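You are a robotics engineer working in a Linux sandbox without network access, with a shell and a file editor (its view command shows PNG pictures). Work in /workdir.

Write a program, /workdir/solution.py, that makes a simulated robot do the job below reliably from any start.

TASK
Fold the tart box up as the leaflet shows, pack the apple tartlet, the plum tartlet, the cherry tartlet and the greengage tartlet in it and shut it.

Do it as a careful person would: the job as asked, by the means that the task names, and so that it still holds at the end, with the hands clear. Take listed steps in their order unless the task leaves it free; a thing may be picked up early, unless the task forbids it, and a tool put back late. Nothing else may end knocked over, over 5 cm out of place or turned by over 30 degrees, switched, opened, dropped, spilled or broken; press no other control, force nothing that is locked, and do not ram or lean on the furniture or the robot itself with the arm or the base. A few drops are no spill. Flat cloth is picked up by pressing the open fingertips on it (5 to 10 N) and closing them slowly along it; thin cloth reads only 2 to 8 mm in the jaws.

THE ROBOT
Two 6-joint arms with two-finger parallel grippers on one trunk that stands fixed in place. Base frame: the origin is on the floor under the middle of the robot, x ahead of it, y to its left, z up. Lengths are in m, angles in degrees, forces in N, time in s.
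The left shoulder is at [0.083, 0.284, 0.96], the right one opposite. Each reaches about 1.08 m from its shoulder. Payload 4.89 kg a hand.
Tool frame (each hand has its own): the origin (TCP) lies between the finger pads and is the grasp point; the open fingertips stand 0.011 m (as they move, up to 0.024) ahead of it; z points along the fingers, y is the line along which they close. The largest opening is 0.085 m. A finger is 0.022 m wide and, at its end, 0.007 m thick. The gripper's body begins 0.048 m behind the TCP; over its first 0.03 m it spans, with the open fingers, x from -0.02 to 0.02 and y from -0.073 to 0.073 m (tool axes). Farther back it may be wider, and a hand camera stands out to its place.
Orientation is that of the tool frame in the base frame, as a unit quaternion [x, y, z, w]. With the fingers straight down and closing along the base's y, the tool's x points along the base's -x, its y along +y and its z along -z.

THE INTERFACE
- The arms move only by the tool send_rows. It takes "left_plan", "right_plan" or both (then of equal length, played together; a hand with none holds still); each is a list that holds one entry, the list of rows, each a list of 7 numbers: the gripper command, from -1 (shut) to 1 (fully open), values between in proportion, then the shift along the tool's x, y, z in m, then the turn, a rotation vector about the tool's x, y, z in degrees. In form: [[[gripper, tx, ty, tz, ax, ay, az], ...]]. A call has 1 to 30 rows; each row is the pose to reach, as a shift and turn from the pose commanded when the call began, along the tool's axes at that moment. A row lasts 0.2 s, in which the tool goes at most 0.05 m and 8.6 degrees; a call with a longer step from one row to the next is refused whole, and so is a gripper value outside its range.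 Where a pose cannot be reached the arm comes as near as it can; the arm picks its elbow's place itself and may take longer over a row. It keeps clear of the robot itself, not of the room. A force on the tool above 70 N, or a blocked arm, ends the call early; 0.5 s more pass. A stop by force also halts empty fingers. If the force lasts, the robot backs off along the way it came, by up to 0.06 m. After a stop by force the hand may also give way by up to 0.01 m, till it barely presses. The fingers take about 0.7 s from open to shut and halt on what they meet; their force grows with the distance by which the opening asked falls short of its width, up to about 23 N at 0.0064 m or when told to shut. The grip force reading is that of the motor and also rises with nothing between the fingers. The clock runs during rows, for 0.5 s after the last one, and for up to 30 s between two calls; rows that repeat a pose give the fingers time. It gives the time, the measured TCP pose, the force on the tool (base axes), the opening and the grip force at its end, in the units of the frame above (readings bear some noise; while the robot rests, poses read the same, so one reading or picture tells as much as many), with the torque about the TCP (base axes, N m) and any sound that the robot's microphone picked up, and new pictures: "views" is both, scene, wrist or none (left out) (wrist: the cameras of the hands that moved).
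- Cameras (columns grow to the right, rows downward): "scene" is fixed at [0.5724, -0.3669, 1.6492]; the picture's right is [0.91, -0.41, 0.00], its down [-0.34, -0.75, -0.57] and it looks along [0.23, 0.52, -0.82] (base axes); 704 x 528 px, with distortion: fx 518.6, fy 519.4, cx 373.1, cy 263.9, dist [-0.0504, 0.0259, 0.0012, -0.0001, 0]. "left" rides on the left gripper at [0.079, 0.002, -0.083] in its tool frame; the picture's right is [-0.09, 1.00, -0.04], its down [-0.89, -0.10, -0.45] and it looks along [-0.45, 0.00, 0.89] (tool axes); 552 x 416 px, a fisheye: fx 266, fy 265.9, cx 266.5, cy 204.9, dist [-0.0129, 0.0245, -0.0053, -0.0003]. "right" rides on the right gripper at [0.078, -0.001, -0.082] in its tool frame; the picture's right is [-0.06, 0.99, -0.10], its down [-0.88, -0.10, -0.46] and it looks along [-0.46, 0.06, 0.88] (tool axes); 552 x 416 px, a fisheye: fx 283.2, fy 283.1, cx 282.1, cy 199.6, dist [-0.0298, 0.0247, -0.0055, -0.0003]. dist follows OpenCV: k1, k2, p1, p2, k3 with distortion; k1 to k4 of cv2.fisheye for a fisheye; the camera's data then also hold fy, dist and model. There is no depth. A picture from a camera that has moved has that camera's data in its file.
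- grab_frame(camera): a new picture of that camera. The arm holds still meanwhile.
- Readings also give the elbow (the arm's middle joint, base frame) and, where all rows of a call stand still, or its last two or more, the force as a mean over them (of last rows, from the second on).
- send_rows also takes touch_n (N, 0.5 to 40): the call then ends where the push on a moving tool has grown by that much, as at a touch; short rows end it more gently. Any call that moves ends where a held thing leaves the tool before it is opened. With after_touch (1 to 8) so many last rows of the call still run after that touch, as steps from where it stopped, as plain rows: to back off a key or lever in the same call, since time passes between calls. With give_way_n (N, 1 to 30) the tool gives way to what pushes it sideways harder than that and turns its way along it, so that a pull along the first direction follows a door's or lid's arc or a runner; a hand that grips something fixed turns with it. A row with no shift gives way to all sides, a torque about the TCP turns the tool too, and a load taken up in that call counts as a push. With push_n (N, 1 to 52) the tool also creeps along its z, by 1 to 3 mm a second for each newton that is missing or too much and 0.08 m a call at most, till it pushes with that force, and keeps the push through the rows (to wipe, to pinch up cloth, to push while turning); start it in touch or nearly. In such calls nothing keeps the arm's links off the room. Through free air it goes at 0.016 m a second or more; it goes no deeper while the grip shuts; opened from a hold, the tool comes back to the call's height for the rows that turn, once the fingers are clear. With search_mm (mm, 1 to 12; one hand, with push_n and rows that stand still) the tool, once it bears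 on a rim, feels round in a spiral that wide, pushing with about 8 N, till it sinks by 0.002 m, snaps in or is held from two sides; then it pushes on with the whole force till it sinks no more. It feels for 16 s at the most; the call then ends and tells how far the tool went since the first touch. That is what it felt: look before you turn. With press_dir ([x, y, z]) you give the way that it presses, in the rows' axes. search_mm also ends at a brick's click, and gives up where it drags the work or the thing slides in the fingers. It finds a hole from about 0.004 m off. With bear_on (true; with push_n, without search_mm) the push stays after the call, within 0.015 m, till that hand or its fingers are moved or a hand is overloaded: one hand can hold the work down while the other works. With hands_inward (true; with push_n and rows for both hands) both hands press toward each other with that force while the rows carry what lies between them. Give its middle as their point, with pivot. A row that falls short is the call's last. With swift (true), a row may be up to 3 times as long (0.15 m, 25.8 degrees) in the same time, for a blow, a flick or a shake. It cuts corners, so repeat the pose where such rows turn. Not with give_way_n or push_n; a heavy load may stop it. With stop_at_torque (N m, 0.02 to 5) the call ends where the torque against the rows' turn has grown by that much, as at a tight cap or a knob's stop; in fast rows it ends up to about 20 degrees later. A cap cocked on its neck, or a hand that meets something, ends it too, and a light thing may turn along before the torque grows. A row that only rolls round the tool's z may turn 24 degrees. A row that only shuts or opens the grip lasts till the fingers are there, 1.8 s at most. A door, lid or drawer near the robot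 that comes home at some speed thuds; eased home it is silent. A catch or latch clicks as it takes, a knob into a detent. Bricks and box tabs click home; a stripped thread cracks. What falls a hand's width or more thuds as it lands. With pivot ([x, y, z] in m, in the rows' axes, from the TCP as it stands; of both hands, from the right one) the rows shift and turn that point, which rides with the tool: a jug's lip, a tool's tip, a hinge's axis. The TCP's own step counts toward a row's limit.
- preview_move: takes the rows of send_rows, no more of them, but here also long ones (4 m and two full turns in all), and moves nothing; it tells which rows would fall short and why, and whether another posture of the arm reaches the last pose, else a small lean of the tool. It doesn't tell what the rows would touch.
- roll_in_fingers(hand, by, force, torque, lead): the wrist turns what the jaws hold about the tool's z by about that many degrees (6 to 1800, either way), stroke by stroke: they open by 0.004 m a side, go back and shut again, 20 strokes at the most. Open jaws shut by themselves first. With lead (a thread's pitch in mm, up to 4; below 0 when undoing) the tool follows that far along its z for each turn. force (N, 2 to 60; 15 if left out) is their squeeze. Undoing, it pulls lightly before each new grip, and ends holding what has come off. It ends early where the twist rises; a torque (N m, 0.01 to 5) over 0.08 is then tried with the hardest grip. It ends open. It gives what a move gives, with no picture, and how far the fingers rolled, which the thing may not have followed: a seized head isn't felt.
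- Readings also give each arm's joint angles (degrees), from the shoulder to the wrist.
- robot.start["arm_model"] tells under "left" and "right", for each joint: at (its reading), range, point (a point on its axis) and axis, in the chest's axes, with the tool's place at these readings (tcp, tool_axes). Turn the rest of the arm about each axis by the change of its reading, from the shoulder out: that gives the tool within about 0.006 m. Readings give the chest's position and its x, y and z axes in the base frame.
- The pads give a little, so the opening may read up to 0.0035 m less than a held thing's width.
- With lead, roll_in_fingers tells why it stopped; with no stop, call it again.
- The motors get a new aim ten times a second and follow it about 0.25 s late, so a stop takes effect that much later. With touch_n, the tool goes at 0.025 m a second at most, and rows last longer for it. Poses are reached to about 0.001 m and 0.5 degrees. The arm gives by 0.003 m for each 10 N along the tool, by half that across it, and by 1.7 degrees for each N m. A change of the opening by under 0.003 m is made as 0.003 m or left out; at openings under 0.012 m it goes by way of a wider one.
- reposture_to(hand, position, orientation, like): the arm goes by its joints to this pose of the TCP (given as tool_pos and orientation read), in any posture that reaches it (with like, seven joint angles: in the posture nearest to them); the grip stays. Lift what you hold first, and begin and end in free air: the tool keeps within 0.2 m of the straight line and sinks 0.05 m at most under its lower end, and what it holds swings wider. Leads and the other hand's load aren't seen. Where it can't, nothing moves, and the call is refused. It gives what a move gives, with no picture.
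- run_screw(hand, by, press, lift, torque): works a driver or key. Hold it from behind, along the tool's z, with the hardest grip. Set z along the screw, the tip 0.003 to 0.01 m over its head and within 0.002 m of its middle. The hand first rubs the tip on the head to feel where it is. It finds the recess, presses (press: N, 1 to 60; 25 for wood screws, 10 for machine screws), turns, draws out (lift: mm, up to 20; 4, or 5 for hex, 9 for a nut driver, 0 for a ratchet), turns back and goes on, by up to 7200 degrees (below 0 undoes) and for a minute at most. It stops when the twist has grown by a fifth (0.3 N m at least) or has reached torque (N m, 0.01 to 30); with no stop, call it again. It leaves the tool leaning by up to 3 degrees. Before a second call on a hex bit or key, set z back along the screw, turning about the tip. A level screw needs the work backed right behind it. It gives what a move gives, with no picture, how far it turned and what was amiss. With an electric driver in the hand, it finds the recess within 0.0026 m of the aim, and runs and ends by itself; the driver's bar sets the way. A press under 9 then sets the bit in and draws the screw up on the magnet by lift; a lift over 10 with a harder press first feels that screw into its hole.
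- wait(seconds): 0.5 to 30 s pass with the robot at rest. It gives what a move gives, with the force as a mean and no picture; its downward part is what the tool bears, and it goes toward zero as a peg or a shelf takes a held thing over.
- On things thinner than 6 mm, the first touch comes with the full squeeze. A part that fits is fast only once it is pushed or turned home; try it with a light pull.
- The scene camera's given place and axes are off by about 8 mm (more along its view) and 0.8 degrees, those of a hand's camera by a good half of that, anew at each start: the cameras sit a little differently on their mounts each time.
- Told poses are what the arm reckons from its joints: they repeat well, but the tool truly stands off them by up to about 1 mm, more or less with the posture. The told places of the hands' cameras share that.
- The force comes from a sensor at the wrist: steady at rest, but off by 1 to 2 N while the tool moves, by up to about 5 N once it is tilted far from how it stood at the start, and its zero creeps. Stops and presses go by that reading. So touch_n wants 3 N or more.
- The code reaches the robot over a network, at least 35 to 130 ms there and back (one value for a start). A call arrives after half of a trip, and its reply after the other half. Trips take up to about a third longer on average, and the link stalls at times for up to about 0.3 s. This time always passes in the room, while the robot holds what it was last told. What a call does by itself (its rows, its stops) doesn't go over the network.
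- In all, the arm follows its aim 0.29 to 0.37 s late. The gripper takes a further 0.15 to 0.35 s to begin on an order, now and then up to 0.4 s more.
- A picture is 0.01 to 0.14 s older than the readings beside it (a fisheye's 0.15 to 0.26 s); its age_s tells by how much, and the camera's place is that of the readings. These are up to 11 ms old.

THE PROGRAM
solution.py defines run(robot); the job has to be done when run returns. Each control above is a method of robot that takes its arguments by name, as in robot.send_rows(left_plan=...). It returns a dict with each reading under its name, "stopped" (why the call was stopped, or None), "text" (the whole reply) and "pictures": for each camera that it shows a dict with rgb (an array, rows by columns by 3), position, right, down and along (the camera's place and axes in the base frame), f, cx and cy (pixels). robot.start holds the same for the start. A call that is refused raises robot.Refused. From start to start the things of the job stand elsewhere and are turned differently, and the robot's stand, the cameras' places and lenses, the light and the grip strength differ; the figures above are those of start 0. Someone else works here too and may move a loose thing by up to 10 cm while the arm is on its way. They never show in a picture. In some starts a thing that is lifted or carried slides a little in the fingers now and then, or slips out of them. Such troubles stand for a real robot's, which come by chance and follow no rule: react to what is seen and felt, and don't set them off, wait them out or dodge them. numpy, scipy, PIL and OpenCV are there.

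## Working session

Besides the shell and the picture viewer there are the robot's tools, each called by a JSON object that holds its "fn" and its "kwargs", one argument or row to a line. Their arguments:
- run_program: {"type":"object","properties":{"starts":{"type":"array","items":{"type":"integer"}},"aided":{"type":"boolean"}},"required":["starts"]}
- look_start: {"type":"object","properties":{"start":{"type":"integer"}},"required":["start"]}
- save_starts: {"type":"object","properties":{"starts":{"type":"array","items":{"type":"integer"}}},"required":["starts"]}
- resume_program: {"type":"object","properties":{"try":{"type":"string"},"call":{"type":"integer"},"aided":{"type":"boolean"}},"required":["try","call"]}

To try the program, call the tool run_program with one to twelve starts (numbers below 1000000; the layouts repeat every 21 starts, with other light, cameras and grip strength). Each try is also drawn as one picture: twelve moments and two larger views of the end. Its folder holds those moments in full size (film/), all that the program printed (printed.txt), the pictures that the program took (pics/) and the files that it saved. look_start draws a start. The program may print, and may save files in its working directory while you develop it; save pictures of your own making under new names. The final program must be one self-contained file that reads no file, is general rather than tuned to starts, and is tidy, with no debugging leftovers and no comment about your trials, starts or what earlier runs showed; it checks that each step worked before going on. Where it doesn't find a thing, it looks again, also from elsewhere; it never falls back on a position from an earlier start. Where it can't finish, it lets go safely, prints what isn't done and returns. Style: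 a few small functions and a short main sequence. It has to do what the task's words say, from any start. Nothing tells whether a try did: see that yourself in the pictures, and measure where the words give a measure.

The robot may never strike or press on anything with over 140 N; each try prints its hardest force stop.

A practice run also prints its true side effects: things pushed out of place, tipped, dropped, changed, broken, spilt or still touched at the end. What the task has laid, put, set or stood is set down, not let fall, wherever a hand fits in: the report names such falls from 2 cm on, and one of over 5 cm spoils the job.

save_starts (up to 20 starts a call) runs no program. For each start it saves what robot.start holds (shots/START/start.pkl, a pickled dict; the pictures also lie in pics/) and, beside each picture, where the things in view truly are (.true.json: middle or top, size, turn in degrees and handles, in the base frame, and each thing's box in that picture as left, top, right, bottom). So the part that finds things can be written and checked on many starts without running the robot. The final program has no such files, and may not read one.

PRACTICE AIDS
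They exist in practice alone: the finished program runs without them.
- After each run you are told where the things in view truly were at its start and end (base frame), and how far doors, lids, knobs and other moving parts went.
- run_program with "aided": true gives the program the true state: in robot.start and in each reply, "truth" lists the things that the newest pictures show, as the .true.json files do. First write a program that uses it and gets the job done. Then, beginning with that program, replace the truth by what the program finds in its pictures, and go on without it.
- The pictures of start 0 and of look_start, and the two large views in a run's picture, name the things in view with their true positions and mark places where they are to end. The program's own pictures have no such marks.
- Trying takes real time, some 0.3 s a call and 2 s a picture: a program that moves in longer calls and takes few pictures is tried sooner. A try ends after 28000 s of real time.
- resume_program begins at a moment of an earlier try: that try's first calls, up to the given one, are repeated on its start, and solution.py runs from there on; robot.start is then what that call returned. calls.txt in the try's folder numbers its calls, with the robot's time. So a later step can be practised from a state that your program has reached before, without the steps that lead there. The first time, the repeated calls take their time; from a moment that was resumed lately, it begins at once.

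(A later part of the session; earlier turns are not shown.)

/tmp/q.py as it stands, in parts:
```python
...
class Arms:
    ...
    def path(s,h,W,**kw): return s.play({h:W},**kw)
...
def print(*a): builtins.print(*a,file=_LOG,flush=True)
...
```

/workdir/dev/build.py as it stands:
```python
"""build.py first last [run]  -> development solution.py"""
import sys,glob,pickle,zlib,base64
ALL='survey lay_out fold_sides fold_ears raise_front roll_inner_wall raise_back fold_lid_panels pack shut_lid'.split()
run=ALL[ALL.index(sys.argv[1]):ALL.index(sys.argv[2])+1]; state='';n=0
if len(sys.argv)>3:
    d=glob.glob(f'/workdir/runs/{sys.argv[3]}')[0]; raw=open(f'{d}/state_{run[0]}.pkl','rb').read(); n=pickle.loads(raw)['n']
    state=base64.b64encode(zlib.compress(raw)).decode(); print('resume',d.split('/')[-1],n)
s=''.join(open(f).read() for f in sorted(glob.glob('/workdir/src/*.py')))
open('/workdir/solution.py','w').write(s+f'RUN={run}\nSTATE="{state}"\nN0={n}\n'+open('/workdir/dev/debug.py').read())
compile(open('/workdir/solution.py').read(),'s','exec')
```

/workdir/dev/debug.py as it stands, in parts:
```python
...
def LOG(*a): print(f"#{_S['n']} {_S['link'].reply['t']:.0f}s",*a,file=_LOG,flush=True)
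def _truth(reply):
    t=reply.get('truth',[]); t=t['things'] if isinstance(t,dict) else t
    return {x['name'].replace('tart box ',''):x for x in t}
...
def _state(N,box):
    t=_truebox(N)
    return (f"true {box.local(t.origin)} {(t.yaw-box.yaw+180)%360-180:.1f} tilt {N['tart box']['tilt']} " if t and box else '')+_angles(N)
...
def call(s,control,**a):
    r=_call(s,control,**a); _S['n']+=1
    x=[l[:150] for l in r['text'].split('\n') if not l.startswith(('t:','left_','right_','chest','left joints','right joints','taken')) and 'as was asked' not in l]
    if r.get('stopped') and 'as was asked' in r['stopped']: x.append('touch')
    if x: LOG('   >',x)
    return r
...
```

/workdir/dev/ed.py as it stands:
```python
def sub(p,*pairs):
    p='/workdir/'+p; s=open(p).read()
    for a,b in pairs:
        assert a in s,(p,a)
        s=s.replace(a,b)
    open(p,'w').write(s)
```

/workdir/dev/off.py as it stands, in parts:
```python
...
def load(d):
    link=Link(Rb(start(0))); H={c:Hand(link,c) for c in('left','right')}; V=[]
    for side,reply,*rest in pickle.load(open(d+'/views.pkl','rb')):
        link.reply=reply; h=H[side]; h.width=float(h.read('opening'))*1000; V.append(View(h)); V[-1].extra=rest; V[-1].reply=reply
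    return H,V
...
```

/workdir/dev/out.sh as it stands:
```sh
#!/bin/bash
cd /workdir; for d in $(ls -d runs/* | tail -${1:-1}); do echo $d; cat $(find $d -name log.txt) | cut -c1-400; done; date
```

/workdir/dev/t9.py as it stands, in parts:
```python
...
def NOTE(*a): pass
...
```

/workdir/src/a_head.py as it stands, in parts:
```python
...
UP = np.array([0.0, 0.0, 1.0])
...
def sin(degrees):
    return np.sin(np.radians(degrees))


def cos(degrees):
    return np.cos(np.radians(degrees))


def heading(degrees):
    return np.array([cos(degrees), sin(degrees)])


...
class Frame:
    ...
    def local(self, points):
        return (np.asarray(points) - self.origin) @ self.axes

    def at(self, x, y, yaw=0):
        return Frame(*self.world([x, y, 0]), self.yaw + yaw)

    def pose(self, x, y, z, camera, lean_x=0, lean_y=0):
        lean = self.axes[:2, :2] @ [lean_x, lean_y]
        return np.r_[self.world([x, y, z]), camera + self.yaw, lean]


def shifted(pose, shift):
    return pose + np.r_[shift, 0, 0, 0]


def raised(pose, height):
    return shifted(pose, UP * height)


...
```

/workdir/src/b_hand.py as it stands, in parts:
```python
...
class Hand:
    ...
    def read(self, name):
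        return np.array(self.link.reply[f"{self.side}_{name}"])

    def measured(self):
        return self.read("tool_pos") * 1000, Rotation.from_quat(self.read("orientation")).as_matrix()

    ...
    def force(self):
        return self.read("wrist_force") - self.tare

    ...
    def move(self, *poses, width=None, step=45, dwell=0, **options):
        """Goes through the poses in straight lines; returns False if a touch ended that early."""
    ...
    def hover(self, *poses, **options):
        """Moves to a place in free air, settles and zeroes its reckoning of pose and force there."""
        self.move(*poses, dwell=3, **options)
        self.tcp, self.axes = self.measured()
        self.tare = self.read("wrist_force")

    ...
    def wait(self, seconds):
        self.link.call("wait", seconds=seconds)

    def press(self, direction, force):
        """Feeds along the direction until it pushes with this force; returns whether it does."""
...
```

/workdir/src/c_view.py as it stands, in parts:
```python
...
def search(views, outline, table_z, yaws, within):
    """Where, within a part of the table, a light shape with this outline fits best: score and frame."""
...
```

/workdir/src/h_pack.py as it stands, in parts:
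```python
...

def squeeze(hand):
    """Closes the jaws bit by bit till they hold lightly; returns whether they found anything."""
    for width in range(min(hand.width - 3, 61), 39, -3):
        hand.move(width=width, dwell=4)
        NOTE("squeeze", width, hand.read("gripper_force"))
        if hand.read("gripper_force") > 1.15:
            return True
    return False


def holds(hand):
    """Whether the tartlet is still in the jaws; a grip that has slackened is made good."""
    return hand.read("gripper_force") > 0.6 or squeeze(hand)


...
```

```bash
cd /workdir && cat > dev/sq.py <<'E'
import glob,pickle,re,numpy as np,sys
shown=False
for d in sorted(glob.glob('runs/0[3-9]*')):
    try: L=open(d+'/log.txt').read().split('\n'); V=pickle.load(open(d+'/views.pkl','rb'))
    except Exception as e: continue
    if not any('squeeze' in l for l in L): continue
    S={}
    for v in V:
        t=v[1].get('truth',[]); t=t['things'] if isinstance(t,dict) else t
        for x in t:
            if 'tartlet' in x['name']:
                S[x['name'][:2]]=x
                if not shown: print(x); shown=True
    seq=[]
    for l in L:
        if 'squeeze' in l: p=l.split(); seq.append((int(float(p[3])),float(p[4])))
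        elif 'left the tool' in l: seq.append('L')
        elif 'carried' in l:
            m=re.search(r"'(\w\w)'",l)
            if m and m.group(1) in S:
                D=S[m.group(1)]['size'][0]*1000
                print(d[5:],m.group(1),f'D{D:.1f}',' '.join('L' if s=='L' else f'{D-s[0]:.1f}:{s[1]}' for s in seq if s=='L' or D-s[0]>-2),'| w',f"{D-float(re.search(r' w ([0-9.]+)',l).group(1)):.1f}",re.search(r'grip ([0-9.]+)',l).group(1) if 'grip' in l else '')
            seq=[]
E
python dev/sq.py | tail -130
```

```text
{'name': 'apple tartlet', 'centre': [1.059, -0.215, 0.762], 'size': [0.055, 0.055, 0.021], 'yaw': 102.0, 'tilt': 0, 'foot_top_z': [0.752, 0.773]}
049_start13 ap D50.0 1.0:0.0 4.0:0.6 L 7.0:1.9 | w 6.3 1.5
049_start13 ch D50.0 1.0:0.2 4.0:1.1 7.0:2.6 | w 5.9 2.4
049_start13 pl D50.0 1.0:0.1 L 4.0:0.5 7.0:3.2 | w 7.1 3.1
049_start13 gr D50.0 1.0:0.4 4.0:1.8 | w 4.0 1.5
049_start16 gr D53.0 1.0:0.1 4.0:1.3 | w 4.2 0.4
049_start16 ap D53.0 7.0:1.7 1.0:0.1 4.0:0.4 7.0:1.7 | w 7.0 1.1
049_start16 ch D53.0 1.0:0.1 4.0:1.5 | w 4.6 0.5
049_start16 pl D53.0 7.0:1.0 10.0:2.4 1.0:0.0 4.0:0.4 7.0:1.0 10.0:2.8 | w 9.8 2.5
049_start16 pl D53.0 1.0:0.1 4.0:1.1 7.0:1.7 | w 7.0 1.1
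052_start1 ch D51.0 -1.0:0.0 L 2.0:1.1 5.0:5.9 | w 4.9 4.6
052_start1 pl D51.0 -1.0:0.2 2.0:0.6 5.0:4.8 | w 4.9 4.6
052_start1 gr D51.0 -1.0:0.1 2.0:0.4 5.0:4.0 | w 4.9 4.5
052_start1 ap D51.0 -1.0:0.1 2.0:1.4 | w 1.7 1.1
052_start15 ap D51.0 -1.0:0.1 2.0:0.0 5.0:1.5 | w 4.1 1.0
052_start15 pl D51.0 -1.0:0.2 2.0:1.0 5.0:1.7 | w 3.7 1.8
052_start15 ch D51.0 -1.0:0.1 2.0:0.4 5.0:2.7 | w 3.7 1.9
052_start15 gr D51.0 -1.0:0.1 2.0:0.5 5.0:2.4 | w 4.5 2.0
052_start16 gr D53.0 1.0:0.3 4.0:0.9 7.0:2.3 | w 6.6 0.7
052_start16 ap D53.0 1.0:0.1 4.0:0.2 7.0:1.8 | w 7.0 1.3
052_start16 ch D53.0 1.0:0.1 4.0:1.4 | w 4.6 0.7
052_start16 ch D53.0 1.0:0.1 4.0:0.8 7.0:1.2 | w 6.6 1.5
052_start16 pl D53.0 1.0:0.1 4.0:0.6 7.0:1.4 | w 7.4 1.8
052_start16 pl D53.0 1.0:1.1 4.0:1.0 7.0:2.0 | w 7.0 1.5
052_start18 gr D50.0 1.0:0.3 4.0:1.3 | w 3.3 1.6
052_start18 pl D50.0 1.0:0.0 4.0:1.7 | w 3.6 1.4
052_start18 ap D50.0 1.0:0.0 4.0:1.3 | w 3.9 1.2
052_start18 ch D50.0 1.0:0.1 4.0:1.8 | w 3.3 1.5
052_start2 pl D58.0 0.0:0.1 3.0:0.0 6.0:1.9 | w 7.2 2.1
052_start2 gr D58.0 0.0:0.1 3.0:0.7 6.0:2.3 | w 6.4 1.7
052_start2 ap D58.0 0.0:0.1 3.0:1.3 | w 3.6 0.4
052_start2 ch D58.0 6.0:2.4 0.0:0.1 3.0:1.1 6.0:2.3 | w 6.0 2.7
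052_start5 ch D51.0 -1.0:0.1 2.0:0.3 5.0:2.2 | w 5.1 2.2
052_start5 gr D51.0 -1.0:0.1 2.0:0.7 5.0:2.1 | w 5.4 2.0
052_start5 ap D51.0 -1.0:0.0 2.0:0.2 5.0:2.9 | w 5.4 2.2
052_start5 ap D51.0 -1.0:0.1 2.0:0.5 5.0:3.0 | w 5.8 2.8
052_start5 pl D51.0 -1.0:0.1 2.0:1.0 5.0:3.4 | w 5.8 2.6
052_start5 pl D51.0 -1.0:0.0 2.0:1.3 | w 3.4 1.4
052_start8 gr D51.0 -1.0:0.0 2.0:0.7 5.0:1.2 | w 5.5 1.3
052_start8 ap D51.0 -1.0:0.1 2.0:0.2 5.0:1.4 | w 4.9 1.2
052_start8 pl D51.0 -1.0:0.1 2.0:1.6 | w 3.5 1.2
052_start8 ch D51.0 -1.0:0.0 2.0:0.3 5.0:1.7 | w 5.5 1.8
061_start10 ch D56.0 1.0:0.6 4.0:0.8 7.0:0.7 10.0:2.8 | w 9.3 2.5
061_start10 ap D56.0 1.0:0.5 4.0:0.6 7.0:1.3 | w 6.4 1.2
061_start10 gr D56.0 1.0:0.5 4.0:0.6 7.0:1.3 | w 6.4 1.0
061_start10 pl D56.0 1.0:0.2 4.0:0.9 7.0:1.7 | w 6.4 1.3
061_start11 ap D51.0 -1.0:0.0 2.0:0.7 L 5.0:0.3 8.0:2.6 | w 9.0 2.3
061_start11 gr D51.0 -1.0:0.0 2.0:0.1 5.0:1.0 8.0:6.3 | w 9.5 5.4
061_start11 ch D51.0 -1.0:0.1 2.0:0.7 5.0:1.7 | w 4.3 1.5
061_start11 ch D51.0 -1.0:0.0 2.0:0.5 5.0:1.4 | w 4.6 1.2
061_start11 pl D51.0 -1.0:0.1 2.0:0.3 5.0:2.6 | w 6.3 2.4
061_start11 pl D51.0 -1.0:0.0 2.0:0.0 5.0:1.8 | w 6.3 1.9
061_start12 gr D55.0 0.0:0.0 3.0:0.7 6.0:2.2 | w 5.7 1.6
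061_start12 ch D55.0 0.0:0.0 3.0:0.1 6.0:1.9 | w 6.0 1.5
061_start12 pl D55.0 0.0:0.1 3.0:1.0 L 6.0:0.8 9.0:2.6 | w 9.1 2.6
061_start12 pl D55.0 0.0:0.1 3.0:0.1 6.0:0.9 9.0:2.0 | w 8.8 2.2
061_start12 ap D55.0 0.0:0.1 3.0:0.9 6.0:1.2 | w 5.7 1.2
061_start12 ap D55.0 0.0:0.0 3.0:1.1 6.0:2.8 | w 6.0 2.1
061_start17 gr D51.0 -1.0:0.1 2.0:0.2 L 5.0:1.3 | w 4.2 1.8
061_start17 ap D51.0 -1.0:0.1 2.0:0.8 5.0:2.6 | w 5.4 2.9
061_start17 ch D51.0 -1.0:0.1 2.0:0.7 5.0:2.1 | w 5.0 2.7
061_start17 pl D51.0 -1.0:0.0 2.0:0.2 5.0:3.2 | w 6.1 2.7
061_start19 ch D51.0 -1.0:0.0 2.0:0.9 5.0:2.2 | w 4.3 2.1
061_start19 gr D51.0 -1.0:0.0 2.0:0.1 5.0:1.9 | w 4.3 1.0
061_start19 ap D51.0 -1.0:0.1 2.0:0.8 5.0:2.2 | w 3.9 1.7
061_start19 pl D51.0 -1.0:0.0 2.0:0.4 5.0:2.0 | w 4.3 1.7
061_start20 ch D57.0 -1.0:0.0 2.0:1.1 5.0:1.8 | w 5.0 1.3
061_start20 gr D57.0 -1.0:0.1 2.0:0.8 5.0:1.7 L | w 4.6 1.5
061_start20 ap D57.0 -1.0:0.1 2.0:0.3 5.0:1.5 | w 5.0 1.0
061_start20 pl D57.0 -1.0:0.0 2.0:0.4 5.0:0.5 8.0:2.3 | w 7.4 2.0
061_start3 ch D52.0 0.0:0.1 L 3.0:0.1 6.0:1.5 | w 5.6 1.3
061_start3 gr D52.0 0.0:0.0 3.0:0.0 6.0:1.4 | w 5.6 1.9
061_start3 pl D52.0 0.0:0.0 3.0:0.6 L 6.0:2.3 | w 5.2 1.5
061_start3 ap D52.0 0.0:0.1 3.0:1.2 | w 2.4 0.9
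061_start4 ch D50.0 1.0:0.0 4.0:0.3 7.0:2.1 | w 6.8 2.3
061_start4 gr D50.0 1.0:0.2 4.0:1.4 | w 4.4 1.5
061_start4 gr D50.0 1.0:0.1 4.0:1.0 7.0:2.9 | w 6.8 2.4
061_start4 pl D50.0 1.0:0.1 4.0:1.3 7.0:1.9 | w 6.8 2.4
061_start4 ap D50.0 1.0:0.2 4.0:1.2 | w 3.6 0.3
061_start6 gr D53.0 1.0:0.1 4.0:1.3 | w 5.3 1.0
061_start6 ap D53.0 1.0:0.2 4.0:0.4 7.0:1.2 | w 7.5 1.5
061_start6 ch D53.0 1.0:0.1 4.0:1.0 7.0:1.7 | w 7.1 1.7
061_start6 pl D53.0 1.0:0.1 4.0:0.5 7.0:1.2 | w 7.5 1.6
061_start9 pl D56.0 1.0:0.5 4.0:1.0 7.0:2.1 | w 6.1 2.0
061_start9 ch D56.0 1.0:0.2 4.0:0.4 7.0:1.8 | w 6.5 2.2
061_start9 ap D56.0 1.0:0.2 4.0:0.6 7.0:2.1 | w 6.5 2.0
061_start9 gr D56.0 1.0:0.1 4.0:0.7 7.0:2.4 | w 7.2 1.1
067_start11 ap D51.0 -1.0:0.0 2.0:0.2 5.0:2.0 | w 6.3 2.1
067_start11 gr D51.0 -1.0:0.0 2.0:0.4 5.0:1.5 | w 4.6 1.9
067_start11 ch D51.0 -1.0:0.1 2.0:0.3 5.0:1.2 | w 4.6 1.6
067_start11 ch D51.0 -1.0:0.1 2.0:0.1 5.0:1.7 | w 4.3 1.6
067_start11 pl D51.0 -1.0:0.0 2.0:0.2 5.0:2.0 | w 4.6 2.1
067_start11 pl D51.0 -1.0:0.1 2.0:0.4 5.0:1.6 | w 4.6 1.8
067_start21 pl D52.0 0.0:0.1 3.0:0.4 6.0:1.6 | w 6.0 1.3
067_start21 gr D52.0 0.0:0.0 3.0:1.8 | w 3.5 0.4
067_start21 ch D52.0 6.0:1.8 0.0:0.0 3.0:0.5 L 6.0:1.3 | w 5.3 0.8
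067_start21 gr D52.0 0.0:0.1 3.0:1.7 L L 6.0:1.6 L | w 6.0 0.0
067_start21 ap D52.0 9.0:0.1 12.0:0.0 0.0:0.0 3.0:0.8 6.0:2.5 L | w 6.5 2.6
067_start23 gr D58.0 0.0:0.0 3.0:1.1 L 6.0:2.6 | w 6.5 2.6
067_start23 pl D58.0 0.0:0.1 3.0:1.3 | w 4.6 0.9
067_start23 ap D58.0 0.0:0.0 3.0:0.7 6.0:2.6 | w 6.1 2.2
067_start23 ch D58.0 0.0:0.1 3.0:1.0 6.0:1.8 | w 5.4 2.1
067_start29 gr D51.0 -1.0:0.1 2.0:0.2 5.0:2.0 | w 5.4 1.2
067_start29 ap D51.0 -1.0:0.0 2.0:0.6 5.0:1.3 | w 4.7 0.7
067_start29 pl D51.0 -1.0:0.0 2.0:0.0 5.0:1.5 | w 5.4 1.6
067_start29 ch D51.0 -1.0:0.0 2.0:0.0 L 5.0:0.8 L 8.0:0.6 11.0:2.8 | w 10.5 2.3
067_start34 ap D50.0 1.0:0.1 4.0:0.8 L 7.0:1.2 | w 6.5 1.5
067_start34 ch D50.0 1.0:0.0 4.0:0.9 7.0:2.7 | w 6.8 2.4
067_start34 pl D50.0 1.0:0.0 4.0:0.6 7.0:2.7 | w 6.8 2.4
067_start34 gr D50.0 1.0:0.1 4.0:2.3 | w 4.6 1.7
067_start36 ap D51.0 -1.0:0.0 2.0:0.0 5.0:2.1 | w 5.8 1.2
067_start36 pl D51.0 -1.0:0.0 2.0:0.5 L 5.0:2.5 | w 5.4 2.5
067_start36 ch D51.0 -1.0:0.0 2.0:0.4 L 5.0:0.6 8.0:4.0 | w 8.2 4.1
067_start36 gr D51.0 -1.0:0.2 2.0:0.7 L L 5.0:2.0 | w 5.0 1.7
067_start37 gr D53.0 1.0:0.3 4.0:1.6 | w 3.8 2.4
067_start37 ap D53.0 1.0:0.0 4.0:1.1 7.0:3.1 | w 6.4 3.2
067_start37 ch D53.0 1.0:0.1 4.0:2.3 | w 3.8 2.0
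067_start37 ch D53.0 1.0:0.0 4.0:1.7 | w 3.4 1.8
067_start37 pl D53.0 1.0:0.1 4.0:1.1 7.0:3.3 | w 6.8 3.6
067_start37 pl D53.0 1.0:0.0 4.0:1.7 | w 3.4 0.5
067_start39 gr D50.0 1.0:0.3 4.0:2.4 | w 4.4 1.5
067_start39 pl D50.0 1.0:0.1 4.0:1.4 | w 4.4 1.4
067_start39 ap D50.0 1.0:0.1 L 4.0:1.2 L 7.0:1.8 | w 6.4 1.7
067_start39 ch D50.0 1.0:0.5 4.0:2.6 | w 4.4 1.9
067_start7 gr D57.0 -1.0:0.1 2.0:0.3 5.0:1.1 L 8.0:0.0 11.0:1.7 | w 11.9 1.6
067_start7 ch D57.0 -1.0:0.0 L 2.0:0.3 5.0:1.2 | w 5.9 1.6
067_start7 ap D57.0 -1.0:0.1 2.0:0.9 L 5.0:0.3 8.0:1.5 | w 9.0 2.2
067_start7 pl D57.0 -1.0:0.0 2.0:0.5 5.0:1.2 | w 5.9 1.3
```

```bash
cd /workdir && cat > solution.py <<'E'
def run(robot):
    def show(r): print(round(r['t'],1),r['right_opening'],r['right_gripper_force'],r['right_wrist_force'],(r['stopped'] or '')[:60])
    show(robot.start | {'stopped':None})
    for w in (52,49):
        show(robot.send_rows(right_plan=[[[w/42.5-1,0,0,0,0,0,0]]*5]))
        for _ in range(6): show(robot.wait(seconds=0.5))
E
```

```text
(no output)
```

{"fn": "resume_program", "kwargs": {
  "try": "067_start7",
  "call": 226
}}

```text
start 7: the program ran to its end; ended at 539 s after 14 calls; force stops 0; side effects: greengage tartlet is still touched; picture: runs/068_start7/film.png
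truly, at the start (base frame, m): tart box middle [0.757, 0.136, 0.75], turned 30.0 degrees; apple tartlet middle [0.98, -0.234, 0.771], turned 63.0 degrees; tart box inside top [0.756, 0.137, 0.751], turned 30.0 degrees; plum tartlet middle [0.997, -0.337, 0.771], turned 178.0 degrees; cherry tartlet middle [0.879, -0.252, 0.771], turned 62.0 degrees; greengage tartlet middle [0.879, -0.333, 0.771], turned -138.0 degrees; tart box left back ear middle [0.612, 0.179, 0.75], turned to 0.0 degrees (shut 90.0, open 0.0); tart box left side middle [0.666, 0.084, 0.75], turned to -0.0 degrees (shut 90.0, open 0.0); tart box left lid wing middle [0.567, 0.278, 0.75], turned to 0.0 degrees (shut 90.0, open 0.0); tart box back wall middle [0.703, 0.231, 0.75], turned to -0.0 degrees (shut 90.0, open 0.0); tart box left front ear middle [0.72, -0.012, 0.75], turned to -0.0 degrees (shut 90.0, open 0.0); tart box lid middle [0.651, 0.322, 0.75], turned to -0.0 degrees (shut 90.0, open 0.0); tart box front wall middle [0.811, 0.04, 0.75], turned to -0.0 degrees (shut 90.0, open 0.0); tart box lid flap middle [0.602, 0.409, 0.75], turned to 0.0 degrees (shut 90.0, open 0.0); tart box right back ear middle [0.794, 0.282, 0.75], turned to 0.0 degrees (shut 90.0, open 0.0); tart box wall top middle [0.825, 0.015, 0.75], turned to -0.0 degrees (shut 90.0, open 0.0)
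truly, at the end (base frame, m): tart box middle [0.725, 0.085, 0.75], turned 1.0 degrees; apple tartlet middle [0.98, -0.234, 0.771], turned 63.0 degrees; tart box inside top [0.725, 0.087, 0.751], turned 1.0 degrees; plum tartlet middle [0.997, -0.338, 0.771], turned 178.0 degrees; cherry tartlet middle [0.879, -0.252, 0.771], turned 62.0 degrees; greengage tartlet middle [0.88, -0.333, 0.771], turned -136.0 degrees; pastry board middle [0.95, -0.284, 0.754], turned 94.0 degrees; tart box lid flap middle [0.719, 0.335, 0.891], turned to 67.8 degrees (shut 90.0, open 0.0); tart box lid middle [0.72, 0.275, 0.825], turned to -0.2 degrees (shut 90.0, open 0.0); tart box right lid wing middle [0.796, 0.268, 0.843], turned to 87.2 degrees (shut 90.0, open 0.0); tart box left lid wing middle [0.646, 0.265, 0.843], turned to 88.4 degrees (shut 90.0, open 0.0); tart box right front ear middle [0.776, 0.005, 0.775], turned to 89.6 degrees (shut 90.0, open 0.0); tart box back wall middle [0.722, 0.19, 0.765], turned to 35.6 degrees (shut 90.0, open 0.0); tart box front wall middle [0.726, 0.001, 0.775], turned to 89.5 degrees (shut 90.0, open 0.0); tart box wall top middle [0.726, 0.004, 0.8], turned to 92.5 degrees (shut 90.0, open 0.0); tart box inner wall middle [0.726, 0.008, 0.775], turned to 86.7 degrees (shut 90.0, open 0.0)
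truly, parts that move: tart box left back ear turns from 90 (shut) to 0 (open) degrees: 0 at the start, -28.9 to 146.1 on the way, 85.4 at the end; tart box left side turns from 90 (shut) to 0 (open) degrees: -0 at the start, -0.2 to 147.1 on the way, 89.7 at the end; tart box left lid wing turns from 90 (shut) to 0 (open) degrees: 0 at the start, 0 to 150.7 on the way, 88.4 at the end; tart box back wall turns from 90 (shut) to 0 (open) degrees: -0 at the start, -0.2 to 90.5 on the way, 35.6 at the end; tart box left front ear turns from 90 (shut) to 0 (open) degrees: -0 at the start, -28.9 to 143.5 on the way, 89.6 at the end; tart box lid turns from 90 (shut) to 0 (open) degrees: -0 at the start, -0.4 to 0.7 on the way, -0.2 at the end; tart box front wall turns from 90 (shut) to 0 (open) degrees: -0 at the start, -0.1 to 91.3 on the way, 89.5 at the end; tart box lid flap turns from 90 (shut) to 0 (open) degrees: 0 at the start, 0 to 117.3 on the way, 67.8 at the end
522.1 0.0557 0.4 [-1.8, -0.4, 0.2] 
524.2 0.0509 0.7 [-1.2, -0.2, 1.0] 
525.2 0.0509 0.9 [-1.2, -0.2, 1.1] 
526.3 0.0509 0.4 [-1.2, -0.3, 0.9] 
527.3 0.0509 0.7 [-1.2, -0.4, 0.9] 
528.4 0.0509 1.5 [-1.1, -0.5, 1.0] 
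529.4 0.0509 1.0 [-1.0, -0.5, 1.2] 
530.5 0.0509 1.0 [-1.0, -0.5, 1.0] 
532.5 0.0468 2.4 [-0.6, -0.5, 2.1] 
533.6 0.0468 2.4 [-0.6, -0.7, 1.9] 
534.6 0.0468 2.7 [-0.4, -0.6, 2.0] 
535.7 0.0468 3.2 [-0.7, -0.3, 2.1] 
536.8 0.0468 2.3 [-0.6, -0.3, 2.2] 
537.8 0.0468 3.1 [-0.8, -0.5, 2.2] 
538.9 0.0468 2.2 [-0.7, -0.7, 2.1]
```

```bash
cd /workdir && python - <<'E'
import sys; sys.path.insert(0,'dev')
from ed import sub
sub('src/h_pack.py',('''def squeeze(hand):
    """Closes the jaws bit by bit till they hold lightly; returns whether they found anything."""
    for width in range(min(hand.width - 3, 61), 39, -3):
        hand.move(width=width, dwell=4)
        NOTE("squeeze", width, hand.read("gripper_force"))
        if hand.read("gripper_force") > 1.15:
            return True
    return False
''','''def grip_force(hand):
    """A mean, since the reading flickers on soft things."""
    readings = [hand.read("gripper_force")]
    for _ in range(2):
        hand.wait(0.5)
        readings.append(hand.read("gripper_force"))
    return np.mean(readings)


def squeeze(hand):
    """Closes the jaws bit by bit till they hold lightly; returns whether they found anything."""
    forces = []
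    for width in range(min(hand.width - 3, 61), 39, -3):
        hand.move(width=width, dwell=4)
        forces.append(grip_force(hand))
        NOTE("squeeze", width, round(forces[-1], 2))
        if sum(forces[-2:]) > 1.1:
            return True
    return False
'''),('hand.read("gripper_force") > 0.6 or','grip_force(hand) > 0.25 or'))
E
cat > dev/prytest.py <<'E'
def prytest(b):
    hand=b.left; R=b.right; hinge=b.box.at(79,-10,0); length=51; camera=90; outward=hinge.axes[:,0]
    def say(a):
        F=hand.force@hinge.axes
        N=_truth(b.link.call('grab_frame',camera='left')); t=hinge.local(hand.tip)
        LOG(a,'meas',t,'F',F,'| R',b.box.local(R.tip),R.force@hinge.axes,_state(N,b.box))
    for attempt in range(2):
        start=hinge.pose(length+14,0,0,camera)
        hand.hover(raised(start,70),raised(start,5),width=0)
        hand.move(raised(start,-2.5),dwell=2); say('down')
        hand.move(shifted(hand.pose,-11*outward),step=4,dwell=2); say('in')
        hand.press(-outward,12); t0=hinge.local(hand.tip); say('pressed')
        crease=t0[0]-7-length; radius=hinge.local(hand.pose[:3])[0]-7-crease
        for a in range(0,31,3):
            lean, feed = min(12, a / 2), np.interp(a, [-5, 10], [0, 4.5])
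            x, z = (radius - feed) * heading(a) + 7 * heading(-lean)
            hand.move(hinge.pose(crease + x, 0, z, camera, lean),dwell=2); say(a)
            if np.linalg.norm(hand.force)<3: break
        hand.move(shifted(hand.pose,20*outward+20*UP))
RUN=['prytest']
E
python dev/build.py fold_sides fold_sides 067_start24 && cat dev/prytest.py >> solution.py
```

```text
resume 067_start24 39
```

{"fn": "resume_program", "kwargs": {
  "try": "067_start24",
  "call": 39,
  "aided": true
}}

```text
start 24: the program ran to its end; ended at 170 s after 54 calls; force stops 0; side effects: tart box is still touched; picture: runs/069_start24/film.png
truly, at the start (base frame, m): tart box middle [0.806, -0.045, 0.743], turned 47.0 degrees; apple tartlet middle [0.753, -0.342, 0.765], turned -92.0 degrees; tart box inside top [0.805, -0.044, 0.745], turned 47.0 degrees; plum tartlet middle [0.718, -0.234, 0.765], turned 122.0 degrees; cherry tartlet middle [0.643, -0.266, 0.765], turned -14.0 degrees; greengage tartlet middle [0.664, -0.351, 0.765], turned 101.0 degrees; tart box left back ear middle [0.655, -0.046, 0.743], turned to 0.0 degrees (shut 90.0, open 0.0); tart box left lid wing middle [0.583, 0.036, 0.743], turned to 0.0 degrees (shut 90.0, open 0.0); tart box back wall middle [0.726, 0.03, 0.743], turned to -0.0 degrees (shut 90.0, open 0.0); tart box lid middle [0.65, 0.102, 0.743], turned to -0.0 degrees (shut 90.0, open 0.0); tart box left side middle [0.734, -0.121, 0.743], turned to -0.0 degrees (shut 90.0, open 0.0); tart box lid flap middle [0.578, 0.171, 0.743], turned to -0.0 degrees (shut 90.0, open 0.0); tart box right lid wing middle [0.713, 0.173, 0.743], turned to 0.0 degrees (shut 90.0, open 0.0); tart box right back ear middle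 [0.798, 0.106, 0.743], turned to 0.0 degrees (shut 90.0, open 0.0); pastry board middle [0.705, -0.287, 0.748], turned -166.0 degrees; tart box right side middle [0.878, 0.031, 0.743], turned to -0.0 degrees (shut 90.0, open 0.0)
truly, at the end (base frame, m): tart box middle [0.688, 0.078, 0.743], turned 1.0 degrees; apple tartlet middle [0.753, -0.342, 0.765], turned -92.0 degrees; tart box inside top [0.688, 0.08, 0.745], turned 1.0 degrees; plum tartlet middle [0.718, -0.234, 0.765], turned 122.0 degrees; cherry tartlet middle [0.643, -0.266, 0.765], turned -14.0 degrees; greengage tartlet middle [0.664, -0.351, 0.765], turned 101.0 degrees; tart box front wall middle [0.689, -0.032, 0.743], turned to 0.1 degrees (shut 90.0, open 0.0); tart box right side middle [0.793, 0.079, 0.747], turned to 8.9 degrees (shut 90.0, open 0.0); tart box wall top middle [0.69, -0.06, 0.743], turned to -0.1 degrees (shut 90.0, open 0.0); tart box inner wall middle [0.69, -0.089, 0.743], turned to -0.1 degrees (shut 90.0, open 0.0); tart box right front ear middle [0.794, -0.031, 0.747], turned to 0.0 degrees (shut 90.0, open 0.0); tart box left front ear middle [0.585, -0.033, 0.743], turned to 0.0 degrees (shut 90.0, open 0.0); tart box left side middle [0.584, 0.077, 0.743], turned to 0.0 degrees (shut 90.0, open 0.0); tart box right back ear middle [0.792, 0.188, 0.747], turned to 0.0 degrees (shut 90.0, open 0.0); tart box back wall middle [0.687, 0.188, 0.743], turned to 0.0 degrees (shut 90.0, open 0.0); tart box left back ear middle [0.583, 0.187, 0.743], turned to 0.0 degrees (shut 90.0, open 0.0)
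truly, parts that move: tart box left back ear turns from 90 (shut) to 0 (open) degrees: 0 at the start, 0 to 0 on the way, 0 at the end; tart box left lid wing turns from 90 (shut) to 0 (open) degrees: 0 at the start, -0.1 to 0 on the way, -0.1 at the end; tart box back wall turns from 90 (shut) to 0 (open) degrees: -0 at the start, -0 to 0.1 on the way, 0 at the end; tart box lid turns from 90 (shut) to 0 (open) degrees: -0 at the start, -0.1 to -0 on the way, -0 at the end; tart box left side turns from 90 (shut) to 0 (open) degrees: -0 at the start, -0 to -0 on the way, 0 at the end; tart box lid flap turns from 90 (shut) to 0 (open) degrees: -0 at the start, -0 to -0 on the way, 0 at the end; tart box right lid wing turns from 90 (shut) to 0 (open) degrees: 0 at the start, 0 to 0 on the way, 0 at the end; tart box right back ear turns from 90 (shut) to 0 (open) degrees: 0 at the start, 0 to 0 on the way, 0 at the end
```

```bash
cd /workdir && dev/out.sh
```

```text
runs/069_start24
#42 130s down meas [65.2 -0.1  0.1] F [-0.7 -0.2  5.2] | R [ -0.8 -45.4   4.4] [ 1.9  2.9 45. ] true [-0.8 -0.1 -0.1] -0.3 tilt 0 
#44 131s in meas [56.  -0.2  0. ] F [ 4.2 -0.9  3.5] | R [ -0.9 -45.4   4.4] [ 1.5  2.6 45.3] true [-0.8 -0.1 -0.1] -0.3 tilt 0 
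#46 133s pressed meas [55.  -0.3  0.1] F [10.  -1.7  2.1] | R [ -0.9 -45.4   4.4] [ 0.9  2.3 45.6] true [-0.8 -0.1 -0.1] -0.3 tilt 0 
#48 134s 0 meas [54.3  0.3  1.1] F [13.5 -0.9 -1.1] | R [ -1.3 -45.4   4.4] [-0.3  2.3 46.5] true [-1.3 -0.2 -0.1] -0.0 tilt 0 
#50 136s 3 meas [53.6  0.7  3.5] F [13.1 -1.7 -0.5] | R [ -1.5 -45.1   4.4] [-1.   1.9 46.5] true [-1.7 -0.2 -0.1] -0.0 tilt 0 RS=4
#52 137s 6 meas [52.8  0.5  5.9] F [14.3  0.2 -0.4] | R [ -1.6 -45.1   4.4] [-1.6  2.  46.6] true [-2.  -0.2 -0.1] 0.1 tilt 0 RS=7
#54 139s 9 meas [51.8  1.2  7.6] F [14.8  0.6 -0.3] | R [ -2.3 -45.2   4.4] [-2.7  1.5 47.3] true [-2.7 -0.2 -0.1] 0.4 tilt 0 RS=9
#56 140s 12 meas [51.2  1.3  9.6] F [15.2  0.1 -0.8] | R [ -2.4 -45.2   4.4] [-3.1  1.5 47.5] true [-2.8 -0.4 -0.1] 0.5 tilt 0 RS=11
#58 142s 15 meas [50.6  1.  11.3] F [14.9  0.7 -0.5] | R [ -2.4 -45.2   4.4] [-3.2  1.5 47.2] true [-2.8 -0.4 -0.1] 0.5 tilt 0 RS=13
#60 143s 18 meas [44.1 -0.3 12. ] F [-0.6 -0.6  0.1] | R [ -2.5 -45.2   4.4] [-2.5  1.3 46.8] true [-2.8 -0.4 -0.1] 0.5 tilt 0 
#64 148s down meas [65.8 -0.4 -0. ] F [0.5 0.  4.2] | R [ -2.4 -45.3   4.4] [-2.2  1.7 46.6] true [-2.8 -0.4 -0.1] 0.5 tilt 0 
#66 150s in meas [54.8 -0.2 -0.2] F [ 1.1 -0.4  4.1] | R [ -2.4 -45.3   4.4] [-2.4  1.6 46.5] true [-2.8 -0.4 -0.1] 0.5 tilt 0 
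#69 152s pressed meas [52.9 -0.1  0.2] F [12.1 -1.4  1.3] | R [ -2.5 -45.3   4.4] [-3.2  1.1 47.1] true [-2.8 -0.4 -0.1] 0.5 tilt 0 
#71 154s 0 meas [52.2  0.1  1.7] F [14.9 -1.3 -0.5] | R [ -2.6 -45.3   4.4] [-3.7  1.2 47.4] true [-2.8 -0.4 -0.1] 0.5 tilt 0 RS=2
#73 155s 3 meas [51.5  0.4  4.5] F [15.8 -1.8  0. ] | R [ -2.8 -45.3   4.4] [-4.5  0.9 47.5] true [-3.6 -0.2 -0.1] 0.8 tilt 0 RS=5
#75 157s 6 meas [50.9  0.6  6.7] F [18.   0.8  0.6] | R [ -2.9 -45.5   4.4] [-4.6  0.9 47.8] true [-3.6 -0.2 -0.1] 0.8 tilt 0 RS=8
#77 158s 9 meas [50.  1.  9.] F [16.9 -0.9  0.9] | R [ -3.2 -45.5   4.4] [-5.2  0.8 47.8] true [-3.9 -0.2 -0.1] 0.9 tilt 0 RS=11
#79 160s 12 meas [49.3  1.  10.6] F [17.7  0.   1.4] | R [ -3.3 -45.5   4.4] [-5.6  0.8 48.1] true [-3.9 -0.2 -0.1] 0.9 tilt 0 RS=13
#81 161s 15 meas [48.8  0.8 12.9] F [16.6  0.9  0.5] | R [ -3.3 -45.5   4.4] [-5.8  0.8 48.1] true [-3.9 -0.2 -0.1] 0.9 tilt 0 RS=15
#83 163s 18 meas [48.2  1.1 14.5] F [17.   1.7  1.1] | R [ -3.3 -45.5   4.4] [-6.   0.6 47.9] true [-3.9 -0.2 -0.1] 0.9 tilt 0 RS=18
#85 164s 21 meas [47.   0.7 17.5] F [15.8  1.5  1.9] | R [ -3.3 -45.5   4.4] [-6.   0.4 47.8] true [-3.9 -0.2 -0.1] 0.9 tilt 0 RS=21
#87 166s 24 meas [46.3  0.8 18.5] F [15.8  0.7  2.9] | R [ -3.4 -45.5   4.4] [-5.9  0.4 48. ] true [-4.4 -0.2 -0.1] 1.0 tilt 0 RS=22
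#89 167s 27 meas [45.4  0.9 20.5] F [14.5  1.4  2.9] | R [ -3.4 -45.5   4.4] [-6.3  0.  48. ] true [-4.4 -0.2 -0.1] 1.0 tilt 0 RS=25
#91 169s 30 meas [44.2  0.9 23.3] F [14.   1.5  3.8] | R [ -3.4 -45.6   4.3] [-6.3  0.2 47.8] true [-4.4 -0.2 -0.1] 1.0 tilt 0 RS=28
#93 170s == done prytest true [-4.4 -0.2 -0.1] 1.0 tilt 0 RS=9
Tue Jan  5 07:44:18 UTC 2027
```

```bash
cd /workdir && cat > dev/prytest.py <<'E'
def prytest(b):
    hand=b.left; R=b.right; hinge=b.box.at(79,-10,0); length=51; camera=90; outward=hinge.axes[:,0]
    def say(a):
        F=hand.force@hinge.axes
        N=_truth(b.link.call('grab_frame',camera='left')); t=hinge.local(hand.tip)
        LOG(a,'meas',t,'F',F,'T',hand.read('ft_torque')@hinge.axes*1000,_state(N,b.box))
    def at(crease,radius,a):
        roll,twist,lean=np.interp(a,[0,8],[0,18]),np.interp(a,[8,12],[-10,4]),np.interp(a,[10,30],[0,12])
        x,z=radius*heading(a)+(7*cos(twist)+11*abs(sin(twist)))*heading(-lean)
        return hinge.pose(crease+x,0,z-11*sin(roll),camera+twist*sin(camera),lean,roll*sin(camera))
    for attempt in range(1):
        start=at(0,length+7,0)
        hand.hover(raised(start,70),raised(start,5),width=0)
        hand.move(raised(start,-2.5),dwell=2); say('down')
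        hand.move(shifted(hand.pose,-11*outward),step=4,dwell=2); say('in')
        hand.press(-outward,12); say('pressed')
        crease=(hand.tip-start[:3])@outward+7; radius=length+(hand.pose[:3]-hand.tip)@outward
        LOG('crease',crease,radius)
        for a in [0,2,4,6,8,10,12,14,17,20,25,30,40,50]:
            hand.move(at(crease,radius-np.interp(a,[-4,8],[0,2]),a),dwell=2); say(a)
            if np.linalg.norm(hand.force)<3: break
        hand.move(shifted(hand.pose,20*outward+20*UP))
RUN=['prytest']
E
python dev/build.py fold_sides fold_sides 067_start24 && cat dev/prytest.py >> solution.py
```

```text
resume 067_start24 39
```

{"fn": "resume_program", "kwargs": {
  "try": "067_start24",
  "call": 39,
  "aided": true
}}

```text
start 24: the program ran to its end; ended at 140 s after 16 calls; force stops 0; side effects: tart box is still touched; picture: runs/070_start24/film.png
truly, at the start (base frame, m): tart box middle [0.806, -0.045, 0.743], turned 47.0 degrees; apple tartlet middle [0.753, -0.342, 0.765], turned -92.0 degrees; tart box inside top [0.805, -0.044, 0.745], turned 47.0 degrees; plum tartlet middle [0.718, -0.234, 0.765], turned 122.0 degrees; cherry tartlet middle [0.643, -0.266, 0.765], turned -14.0 degrees; greengage tartlet middle [0.664, -0.351, 0.765], turned 101.0 degrees; tart box left back ear middle [0.655, -0.046, 0.743], turned to 0.0 degrees (shut 90.0, open 0.0); tart box left lid wing middle [0.583, 0.036, 0.743], turned to 0.0 degrees (shut 90.0, open 0.0); tart box back wall middle [0.726, 0.03, 0.743], turned to -0.0 degrees (shut 90.0, open 0.0); tart box lid middle [0.65, 0.102, 0.743], turned to -0.0 degrees (shut 90.0, open 0.0); tart box left side middle [0.734, -0.121, 0.743], turned to -0.0 degrees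 (shut 90.0, open 0.0); tart box lid flap middle [0.578, 0.171, 0.743], turned to -0.0 degrees (shut 90.0, open 0.0); tart box right lid wing middle [0.713, 0.173, 0.743], turned to 0.0 degrees (shut 90.0, open 0.0); tart box right back ear middle [0.798, 0.106, 0.743], turned to 0.0 degrees (shut 90.0, open 0.0); pastry board middle [0.705, -0.287, 0.748], turned -166.0 degrees; tart box right side middle [0.878, 0.031, 0.743], turned to -0.0 degrees (shut 90.0, open 0.0)
truly, at the end (base frame, m): tart box middle [0.691, 0.078, 0.743], turned 0.0 degrees; apple tartlet middle [0.753, -0.342, 0.765], turned -92.0 degrees; tart box inside top [0.691, 0.08, 0.745], turned 0.0 degrees; cherry tartlet middle [0.643, -0.266, 0.765], turned -14.0 degrees; tart box front wall middle [0.69, -0.031, 0.743], turned to 0.1 degrees (shut 90.0, open 0.0); tart box right side middle [0.796, 0.078, 0.743], turned to -0.0 degrees (shut 90.0, open 0.0); tart box wall top middle [0.69, -0.06, 0.743], turned to -0.1 degrees (shut 90.0, open 0.0); tart box inner wall middle [0.69, -0.089, 0.743], turned to -0.1 degrees (shut 90.0, open 0.0); tart box left front ear middle [0.586, -0.031, 0.743], turned to 0.0 degrees (shut 90.0, open 0.0); tart box right front ear middle [0.795, -0.032, 0.744], turned to 1.3 degrees (shut 90.0, open 0.0); tart box left side middle [0.587, 0.079, 0.743], turned to 0.0 degrees (shut 90.0, open 0.0); tart box right back ear middle [0.797, 0.187, 0.743], turned to 0.0 degrees (shut 90.0, open 0.0); tart box back wall middle [0.692, 0.188, 0.743], turned to 0.0 degrees (shut 90.0, open 0.0); tart box left back ear middle [0.588, 0.188, 0.743], turned to 0.0 degrees (shut 90.0, open 0.0); tart box right lid wing middle [0.787, 0.295, 0.743], turned to 0.0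 degrees (shut 90.0, open 0.0); tart box lid middle [0.693, 0.293, 0.743], turned to -0.0 degrees (shut 90.0, open 0.0)
truly, parts that move: tart box left back ear turns from 90 (shut) to 0 (open) degrees: 0 at the start, 0 to 0 on the way, 0 at the end; tart box left lid wing turns from 90 (shut) to 0 (open) degrees: 0 at the start, -0.1 to 0 on the way, -0.1 at the end; tart box back wall turns from 90 (shut) to 0 (open) degrees: -0 at the start, -0 to -0 on the way, 0 at the end; tart box lid turns from 90 (shut) to 0 (open) degrees: -0 at the start, -0 to -0 on the way, -0 at the end; tart box left side turns from 90 (shut) to 0 (open) degrees: -0 at the start, -0 to -0 on the way, 0 at the end; tart box lid flap turns from 90 (shut) to 0 (open) degrees: -0 at the start, -0 to -0 on the way, -0 at the end; tart box right lid wing turns from 90 (shut) to 0 (open) degrees: 0 at the start, 0 to 0 on the way, 0 at the end; tart box right back ear turns from 90 (shut) to 0 (open) degrees: 0 at the start, 0 to 0 on the way, 0 at the end
```

```bash
cd /workdir && dev/out.sh
```

```text
runs/070_start24
#42 130s down meas [67.2 -0.8  0.1] F [-0.8  0.5  3.8] T [-30.2  29.8  20. ] true [-0.8  0.1 -0.1] -0.3 tilt 0 
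#44 131s in meas [57.4 -0.8  0. ] F [ 3.9 -0.4  2.4] T [-30.1   9.8  50. ] true [-0.8  0.1 -0.1] -0.3 tilt 0 
#47 134s pressed meas [55.5 -0.7  0. ] F [11.5 -1.5  1.2] T [ -38.9 -130.3  120. ] true [-0.8  0.1 -0.1] -0.3 tilt 0 
#47 134s crease -4.294113982873995 46.899458173210654
#49 136s 0 meas [55.1 -0.4  1.4] F [11.9 -1.4 -0.8] T [ -67.7 -280.6  120. ] true [-0.9  0.2 -0.1] -0.2 tilt 0 
#51 137s 2 meas [54.9 -0.1  2.2] F [12.3 -2.1 -0.8] T [ -18.5 -180.2  150. ] true [-1.1  0.2 -0.1] -0.1 tilt 0 RS=3
#53 139s 4 meas [50.7 -0.4  4.2] F [1.2 0.5 2.7] T [ 49.9  10.4 -20. ] true [-1.7 -0.2 -0.1] 0.1 tilt 0 
#55 140s == done prytest true [-1.7 -0.2 -0.1] 0.1 tilt 0 
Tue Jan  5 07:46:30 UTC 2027
```

```bash
cd /workdir && cat > dev/prytest.py <<'E'
def prytest(b):
    hand=b.left; R=b.right; hinge=b.box.at(79,-10,0); length=51; camera=90; outward=hinge.axes[:,0]
    def say(a):
        F=hand.force@hinge.axes
        N=_truth(b.link.call('grab_frame',camera='left')); t=hinge.local(hand.tip); rs=N.get('right side',{}).get('now',0); w=-hand.measured()[1][:,2]@hinge.axes
        LOG(a,'meas',t,'F',F,'RS',rs,'slip',round(t[2]+7*w[0]-51*sin(rs),1),_state(N,b.box)[:28])
    def at(crease,radius,a):
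        roll,twist,lean=np.interp(a,[0,6],[0,22]),np.interp(a,[2,8],[0,4]),np.interp(a,[6,24],[0,12])
        x,z=radius*heading(a)+7*heading(-lean)
        return hinge.pose(crease+x,0,z,camera+twist*sin(camera),lean,roll*sin(camera))
    for attempt in range(1):
        start=at(0,length+7,0)
        hand.hover(raised(start,70),raised(start,5),width=0)
        hand.move(raised(start,-4),dwell=2); say('down')
        hand.move(shifted(hand.pose,-11*outward),step=4,dwell=2); say('in')
        hand.press(-outward,10); say('pressed')
        crease=(hand.tip-start[:3])@outward+7; radius=length+(hand.pose[:3]-hand.tip)@outward
        LOG('crease',crease,radius)
        for a in [0,2,4,6,8,10,12,14,17,20,25,30,40,50]:
            hand.move(at(crease,radius-np.interp(a,[4,12],[0,2]),a),dwell=2); say(a)
            if np.linalg.norm(hand.force)<3: break
        hand.move(shifted(hand.pose,20*outward+20*UP))
RUN=['prytest']
E
python dev/build.py fold_sides fold_sides 067_start24 && cat dev/prytest.py >> solution.py
```

```text
resume 067_start24 39
```

{"fn": "resume_program", "kwargs": {
  "try": "067_start24",
  "call": 39,
  "aided": true
}}

```text
start 24: the program ran to its end; ended at 148 s after 27 calls; force stops 0; side effects: tart box is still touched; picture: runs/071_start24/film.png
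truly, at the start (base frame, m): tart box middle [0.806, -0.045, 0.743], turned 47.0 degrees; apple tartlet middle [0.753, -0.342, 0.765], turned -92.0 degrees; tart box inside top [0.805, -0.044, 0.745], turned 47.0 degrees; plum tartlet middle [0.718, -0.234, 0.765], turned 122.0 degrees; cherry tartlet middle [0.643, -0.266, 0.765], turned -14.0 degrees; greengage tartlet middle [0.664, -0.351, 0.765], turned 101.0 degrees; tart box left back ear middle [0.655, -0.046, 0.743], turned to 0.0 degrees (shut 90.0, open 0.0); tart box left lid wing middle [0.583, 0.036, 0.743], turned to 0.0 degrees (shut 90.0, open 0.0); tart box back wall middle [0.726, 0.03, 0.743], turned to -0.0 degrees (shut 90.0, open 0.0); tart box lid middle [0.65, 0.102, 0.743], turned to -0.0 degrees (shut 90.0, open 0.0); tart box left side middle [0.734, -0.121, 0.743], turned to -0.0 degrees (shut 90.0, open 0.0); tart box lid flap middle [0.578, 0.171, 0.743], turned to -0.0 degrees (shut 90.0, open 0.0); tart box right lid wing middle [0.713, 0.173, 0.743], turned to 0.0 degrees (shut 90.0, open 0.0); tart box right back ear middle [0.798, 0.106, 0.743], turned to 0.0 degrees (shut 90.0, open 0.0); pastry board middle [0.705, -0.287, 0.748], turned -166.0 degrees; tart box right side middle [0.878, 0.031, 0.743], turned to -0.0 degrees (shut 90.0, open 0.0)
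truly, at the end (base frame, m): tart box middle [0.691, 0.078, 0.743], turned 0.0 degrees; apple tartlet middle [0.753, -0.342, 0.765], turned -92.0 degrees; tart box inside top [0.691, 0.08, 0.745], turned 0.0 degrees; plum tartlet middle [0.718, -0.234, 0.765], turned 122.0 degrees; cherry tartlet middle [0.643, -0.266, 0.765], turned -14.0 degrees; tart box front wall middle [0.69, -0.031, 0.743], turned to 0.1 degrees (shut 90.0, open 0.0); tart box right side middle [0.796, 0.078, 0.743], turned to 0.0 degrees (shut 90.0, open 0.0); tart box wall top middle [0.69, -0.06, 0.743], turned to -0.1 degrees (shut 90.0, open 0.0); tart box inner wall middle [0.69, -0.089, 0.743], turned to -0.1 degrees (shut 90.0, open 0.0); tart box left front ear middle [0.586, -0.031, 0.743], turned to 0.0 degrees (shut 90.0, open 0.0); tart box right front ear middle [0.795, -0.032, 0.743], turned to 0.0 degrees (shut 90.0, open 0.0); tart box left side middle [0.586, 0.079, 0.743], turned to 0.0 degrees (shut 90.0, open 0.0); tart box right back ear middle [0.796, 0.187, 0.743], turned to 0.0 degrees (shut 90.0, open 0.0); tart box back wall middle [0.692, 0.188, 0.743], turned to 0.0 degrees (shut 90.0, open 0.0); tart box left back ear middle [0.587, 0.188, 0.743], turned to 0.0 degrees (shut 90.0, open 0.0); tart box right lid wing middle [0.786, 0.295, 0.743], turned to 0.0 degrees (shut 90.0, open 0.0)
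truly, parts that move: tart box left back ear turns from 90 (shut) to 0 (open) degrees: 0 at the start, 0 to 0 on the way, 0 at the end; tart box left lid wing turns from 90 (shut) to 0 (open) degrees: 0 at the start, -0.1 to 0 on the way, -0.1 at the end; tart box back wall turns from 90 (shut) to 0 (open) degrees: -0 at the start, -0 to -0 on the way, 0 at the end; tart box lid turns from 90 (shut) to 0 (open) degrees: -0 at the start, -0 to -0 on the way, -0 at the end; tart box left side turns from 90 (shut) to 0 (open) degrees: -0 at the start, -0 to -0 on the way, 0 at the end; tart box lid flap turns from 90 (shut) to 0 (open) degrees: -0 at the start, -0 to -0 on the way, -0 at the end; tart box right lid wing turns from 90 (shut) to 0 (open) degrees: 0 at the start, 0 to 0 on the way, 0 at the end; tart box right back ear turns from 90 (shut) to 0 (open) degrees: 0 at the start, 0 to 0 on the way, 0 at the end
```

```bash
cd /workdir && dev/out.sh
```

```text
runs/071_start24
#42 130s down meas [65.1 -0.2  0.1] F [-1.6  0.1  7.2] RS 0.0 slip 0.1 true [-0.8  0.  -0.1] -0.3 t
#44 131s in meas [56.1  0.1  0. ] F [ 4.  -1.3  7.1] RS 0.0 slip -0.0 true [-0.8  0.1 -0.1] -0.3 t
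#46 133s pressed meas [55.2 -0.1  0.1] F [ 9.6 -1.4  5.5] RS -0.0 slip 0.0 true [-0.8  0.1 -0.1] -0.3 t
#46 133s crease -2.7611333879240956 47.365298287832715
#48 134s 0 meas [55.  -0.1  0.3] F [ 9.4 -0.  -0.8] RS 0.3 slip -0.0 true [-0.8 -0.1 -0.1] -0.3 t
#50 136s 2 meas [54.9  0.3  2.4] F [10.9 -0.8 -0.8] RS 1.2 slip 1.3 true [-0.9 -0.2 -0.1] -0.2 t
#52 138s 4 meas [55.   0.3  4.3] F [10.   0.5 -1.5] RS 2.0 slip 2.4 true [-0.9 -0.2 -0.1] -0.2 t
#54 139s 6 meas [54.7  0.3  5.6] F [10.7 -1.1 -0.4] RS 1.9 slip 3.9 true [-1.1 -0.2 -0.1] -0.0 t
#56 141s 8 meas [53.7  0.4  6.9] F [10.4 -0.6 -0.6] RS 4.0 slip 3.5 true [-1.5 -0.2 -0.1] -0.1 t
#58 142s 10 meas [53.4  0.5  8.2] F [10.7 -1.4 -1.3] RS 5.5 slip 3.5 true [-1.6 -0.2 -0.1] -0.0 t
#60 144s 12 meas [52.9  0.7  9.8] F [12.5 -0.7 -1.7] RS 7.5 slip 3.5 true [-1.7 -0.2 -0.1] 0.1 ti
#62 145s 14 meas [52.6  0.6 11. ] F [12.9 -1.  -0.8] RS 8.3 slip 4.2 true [-1.8 -0.2 -0.1] 0.0 ti
#64 147s 17 meas [47.3 -0.2 12.8] F [ 0.  -0.7 -0.5] RS 0.0 slip 13.7 true [-1.9 -0.2 -0.1] 0.1 ti
#66 148s == done prytest true [-1.9 -0.2 -0.1] 0.1 tilt 0 
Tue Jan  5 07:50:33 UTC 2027
```

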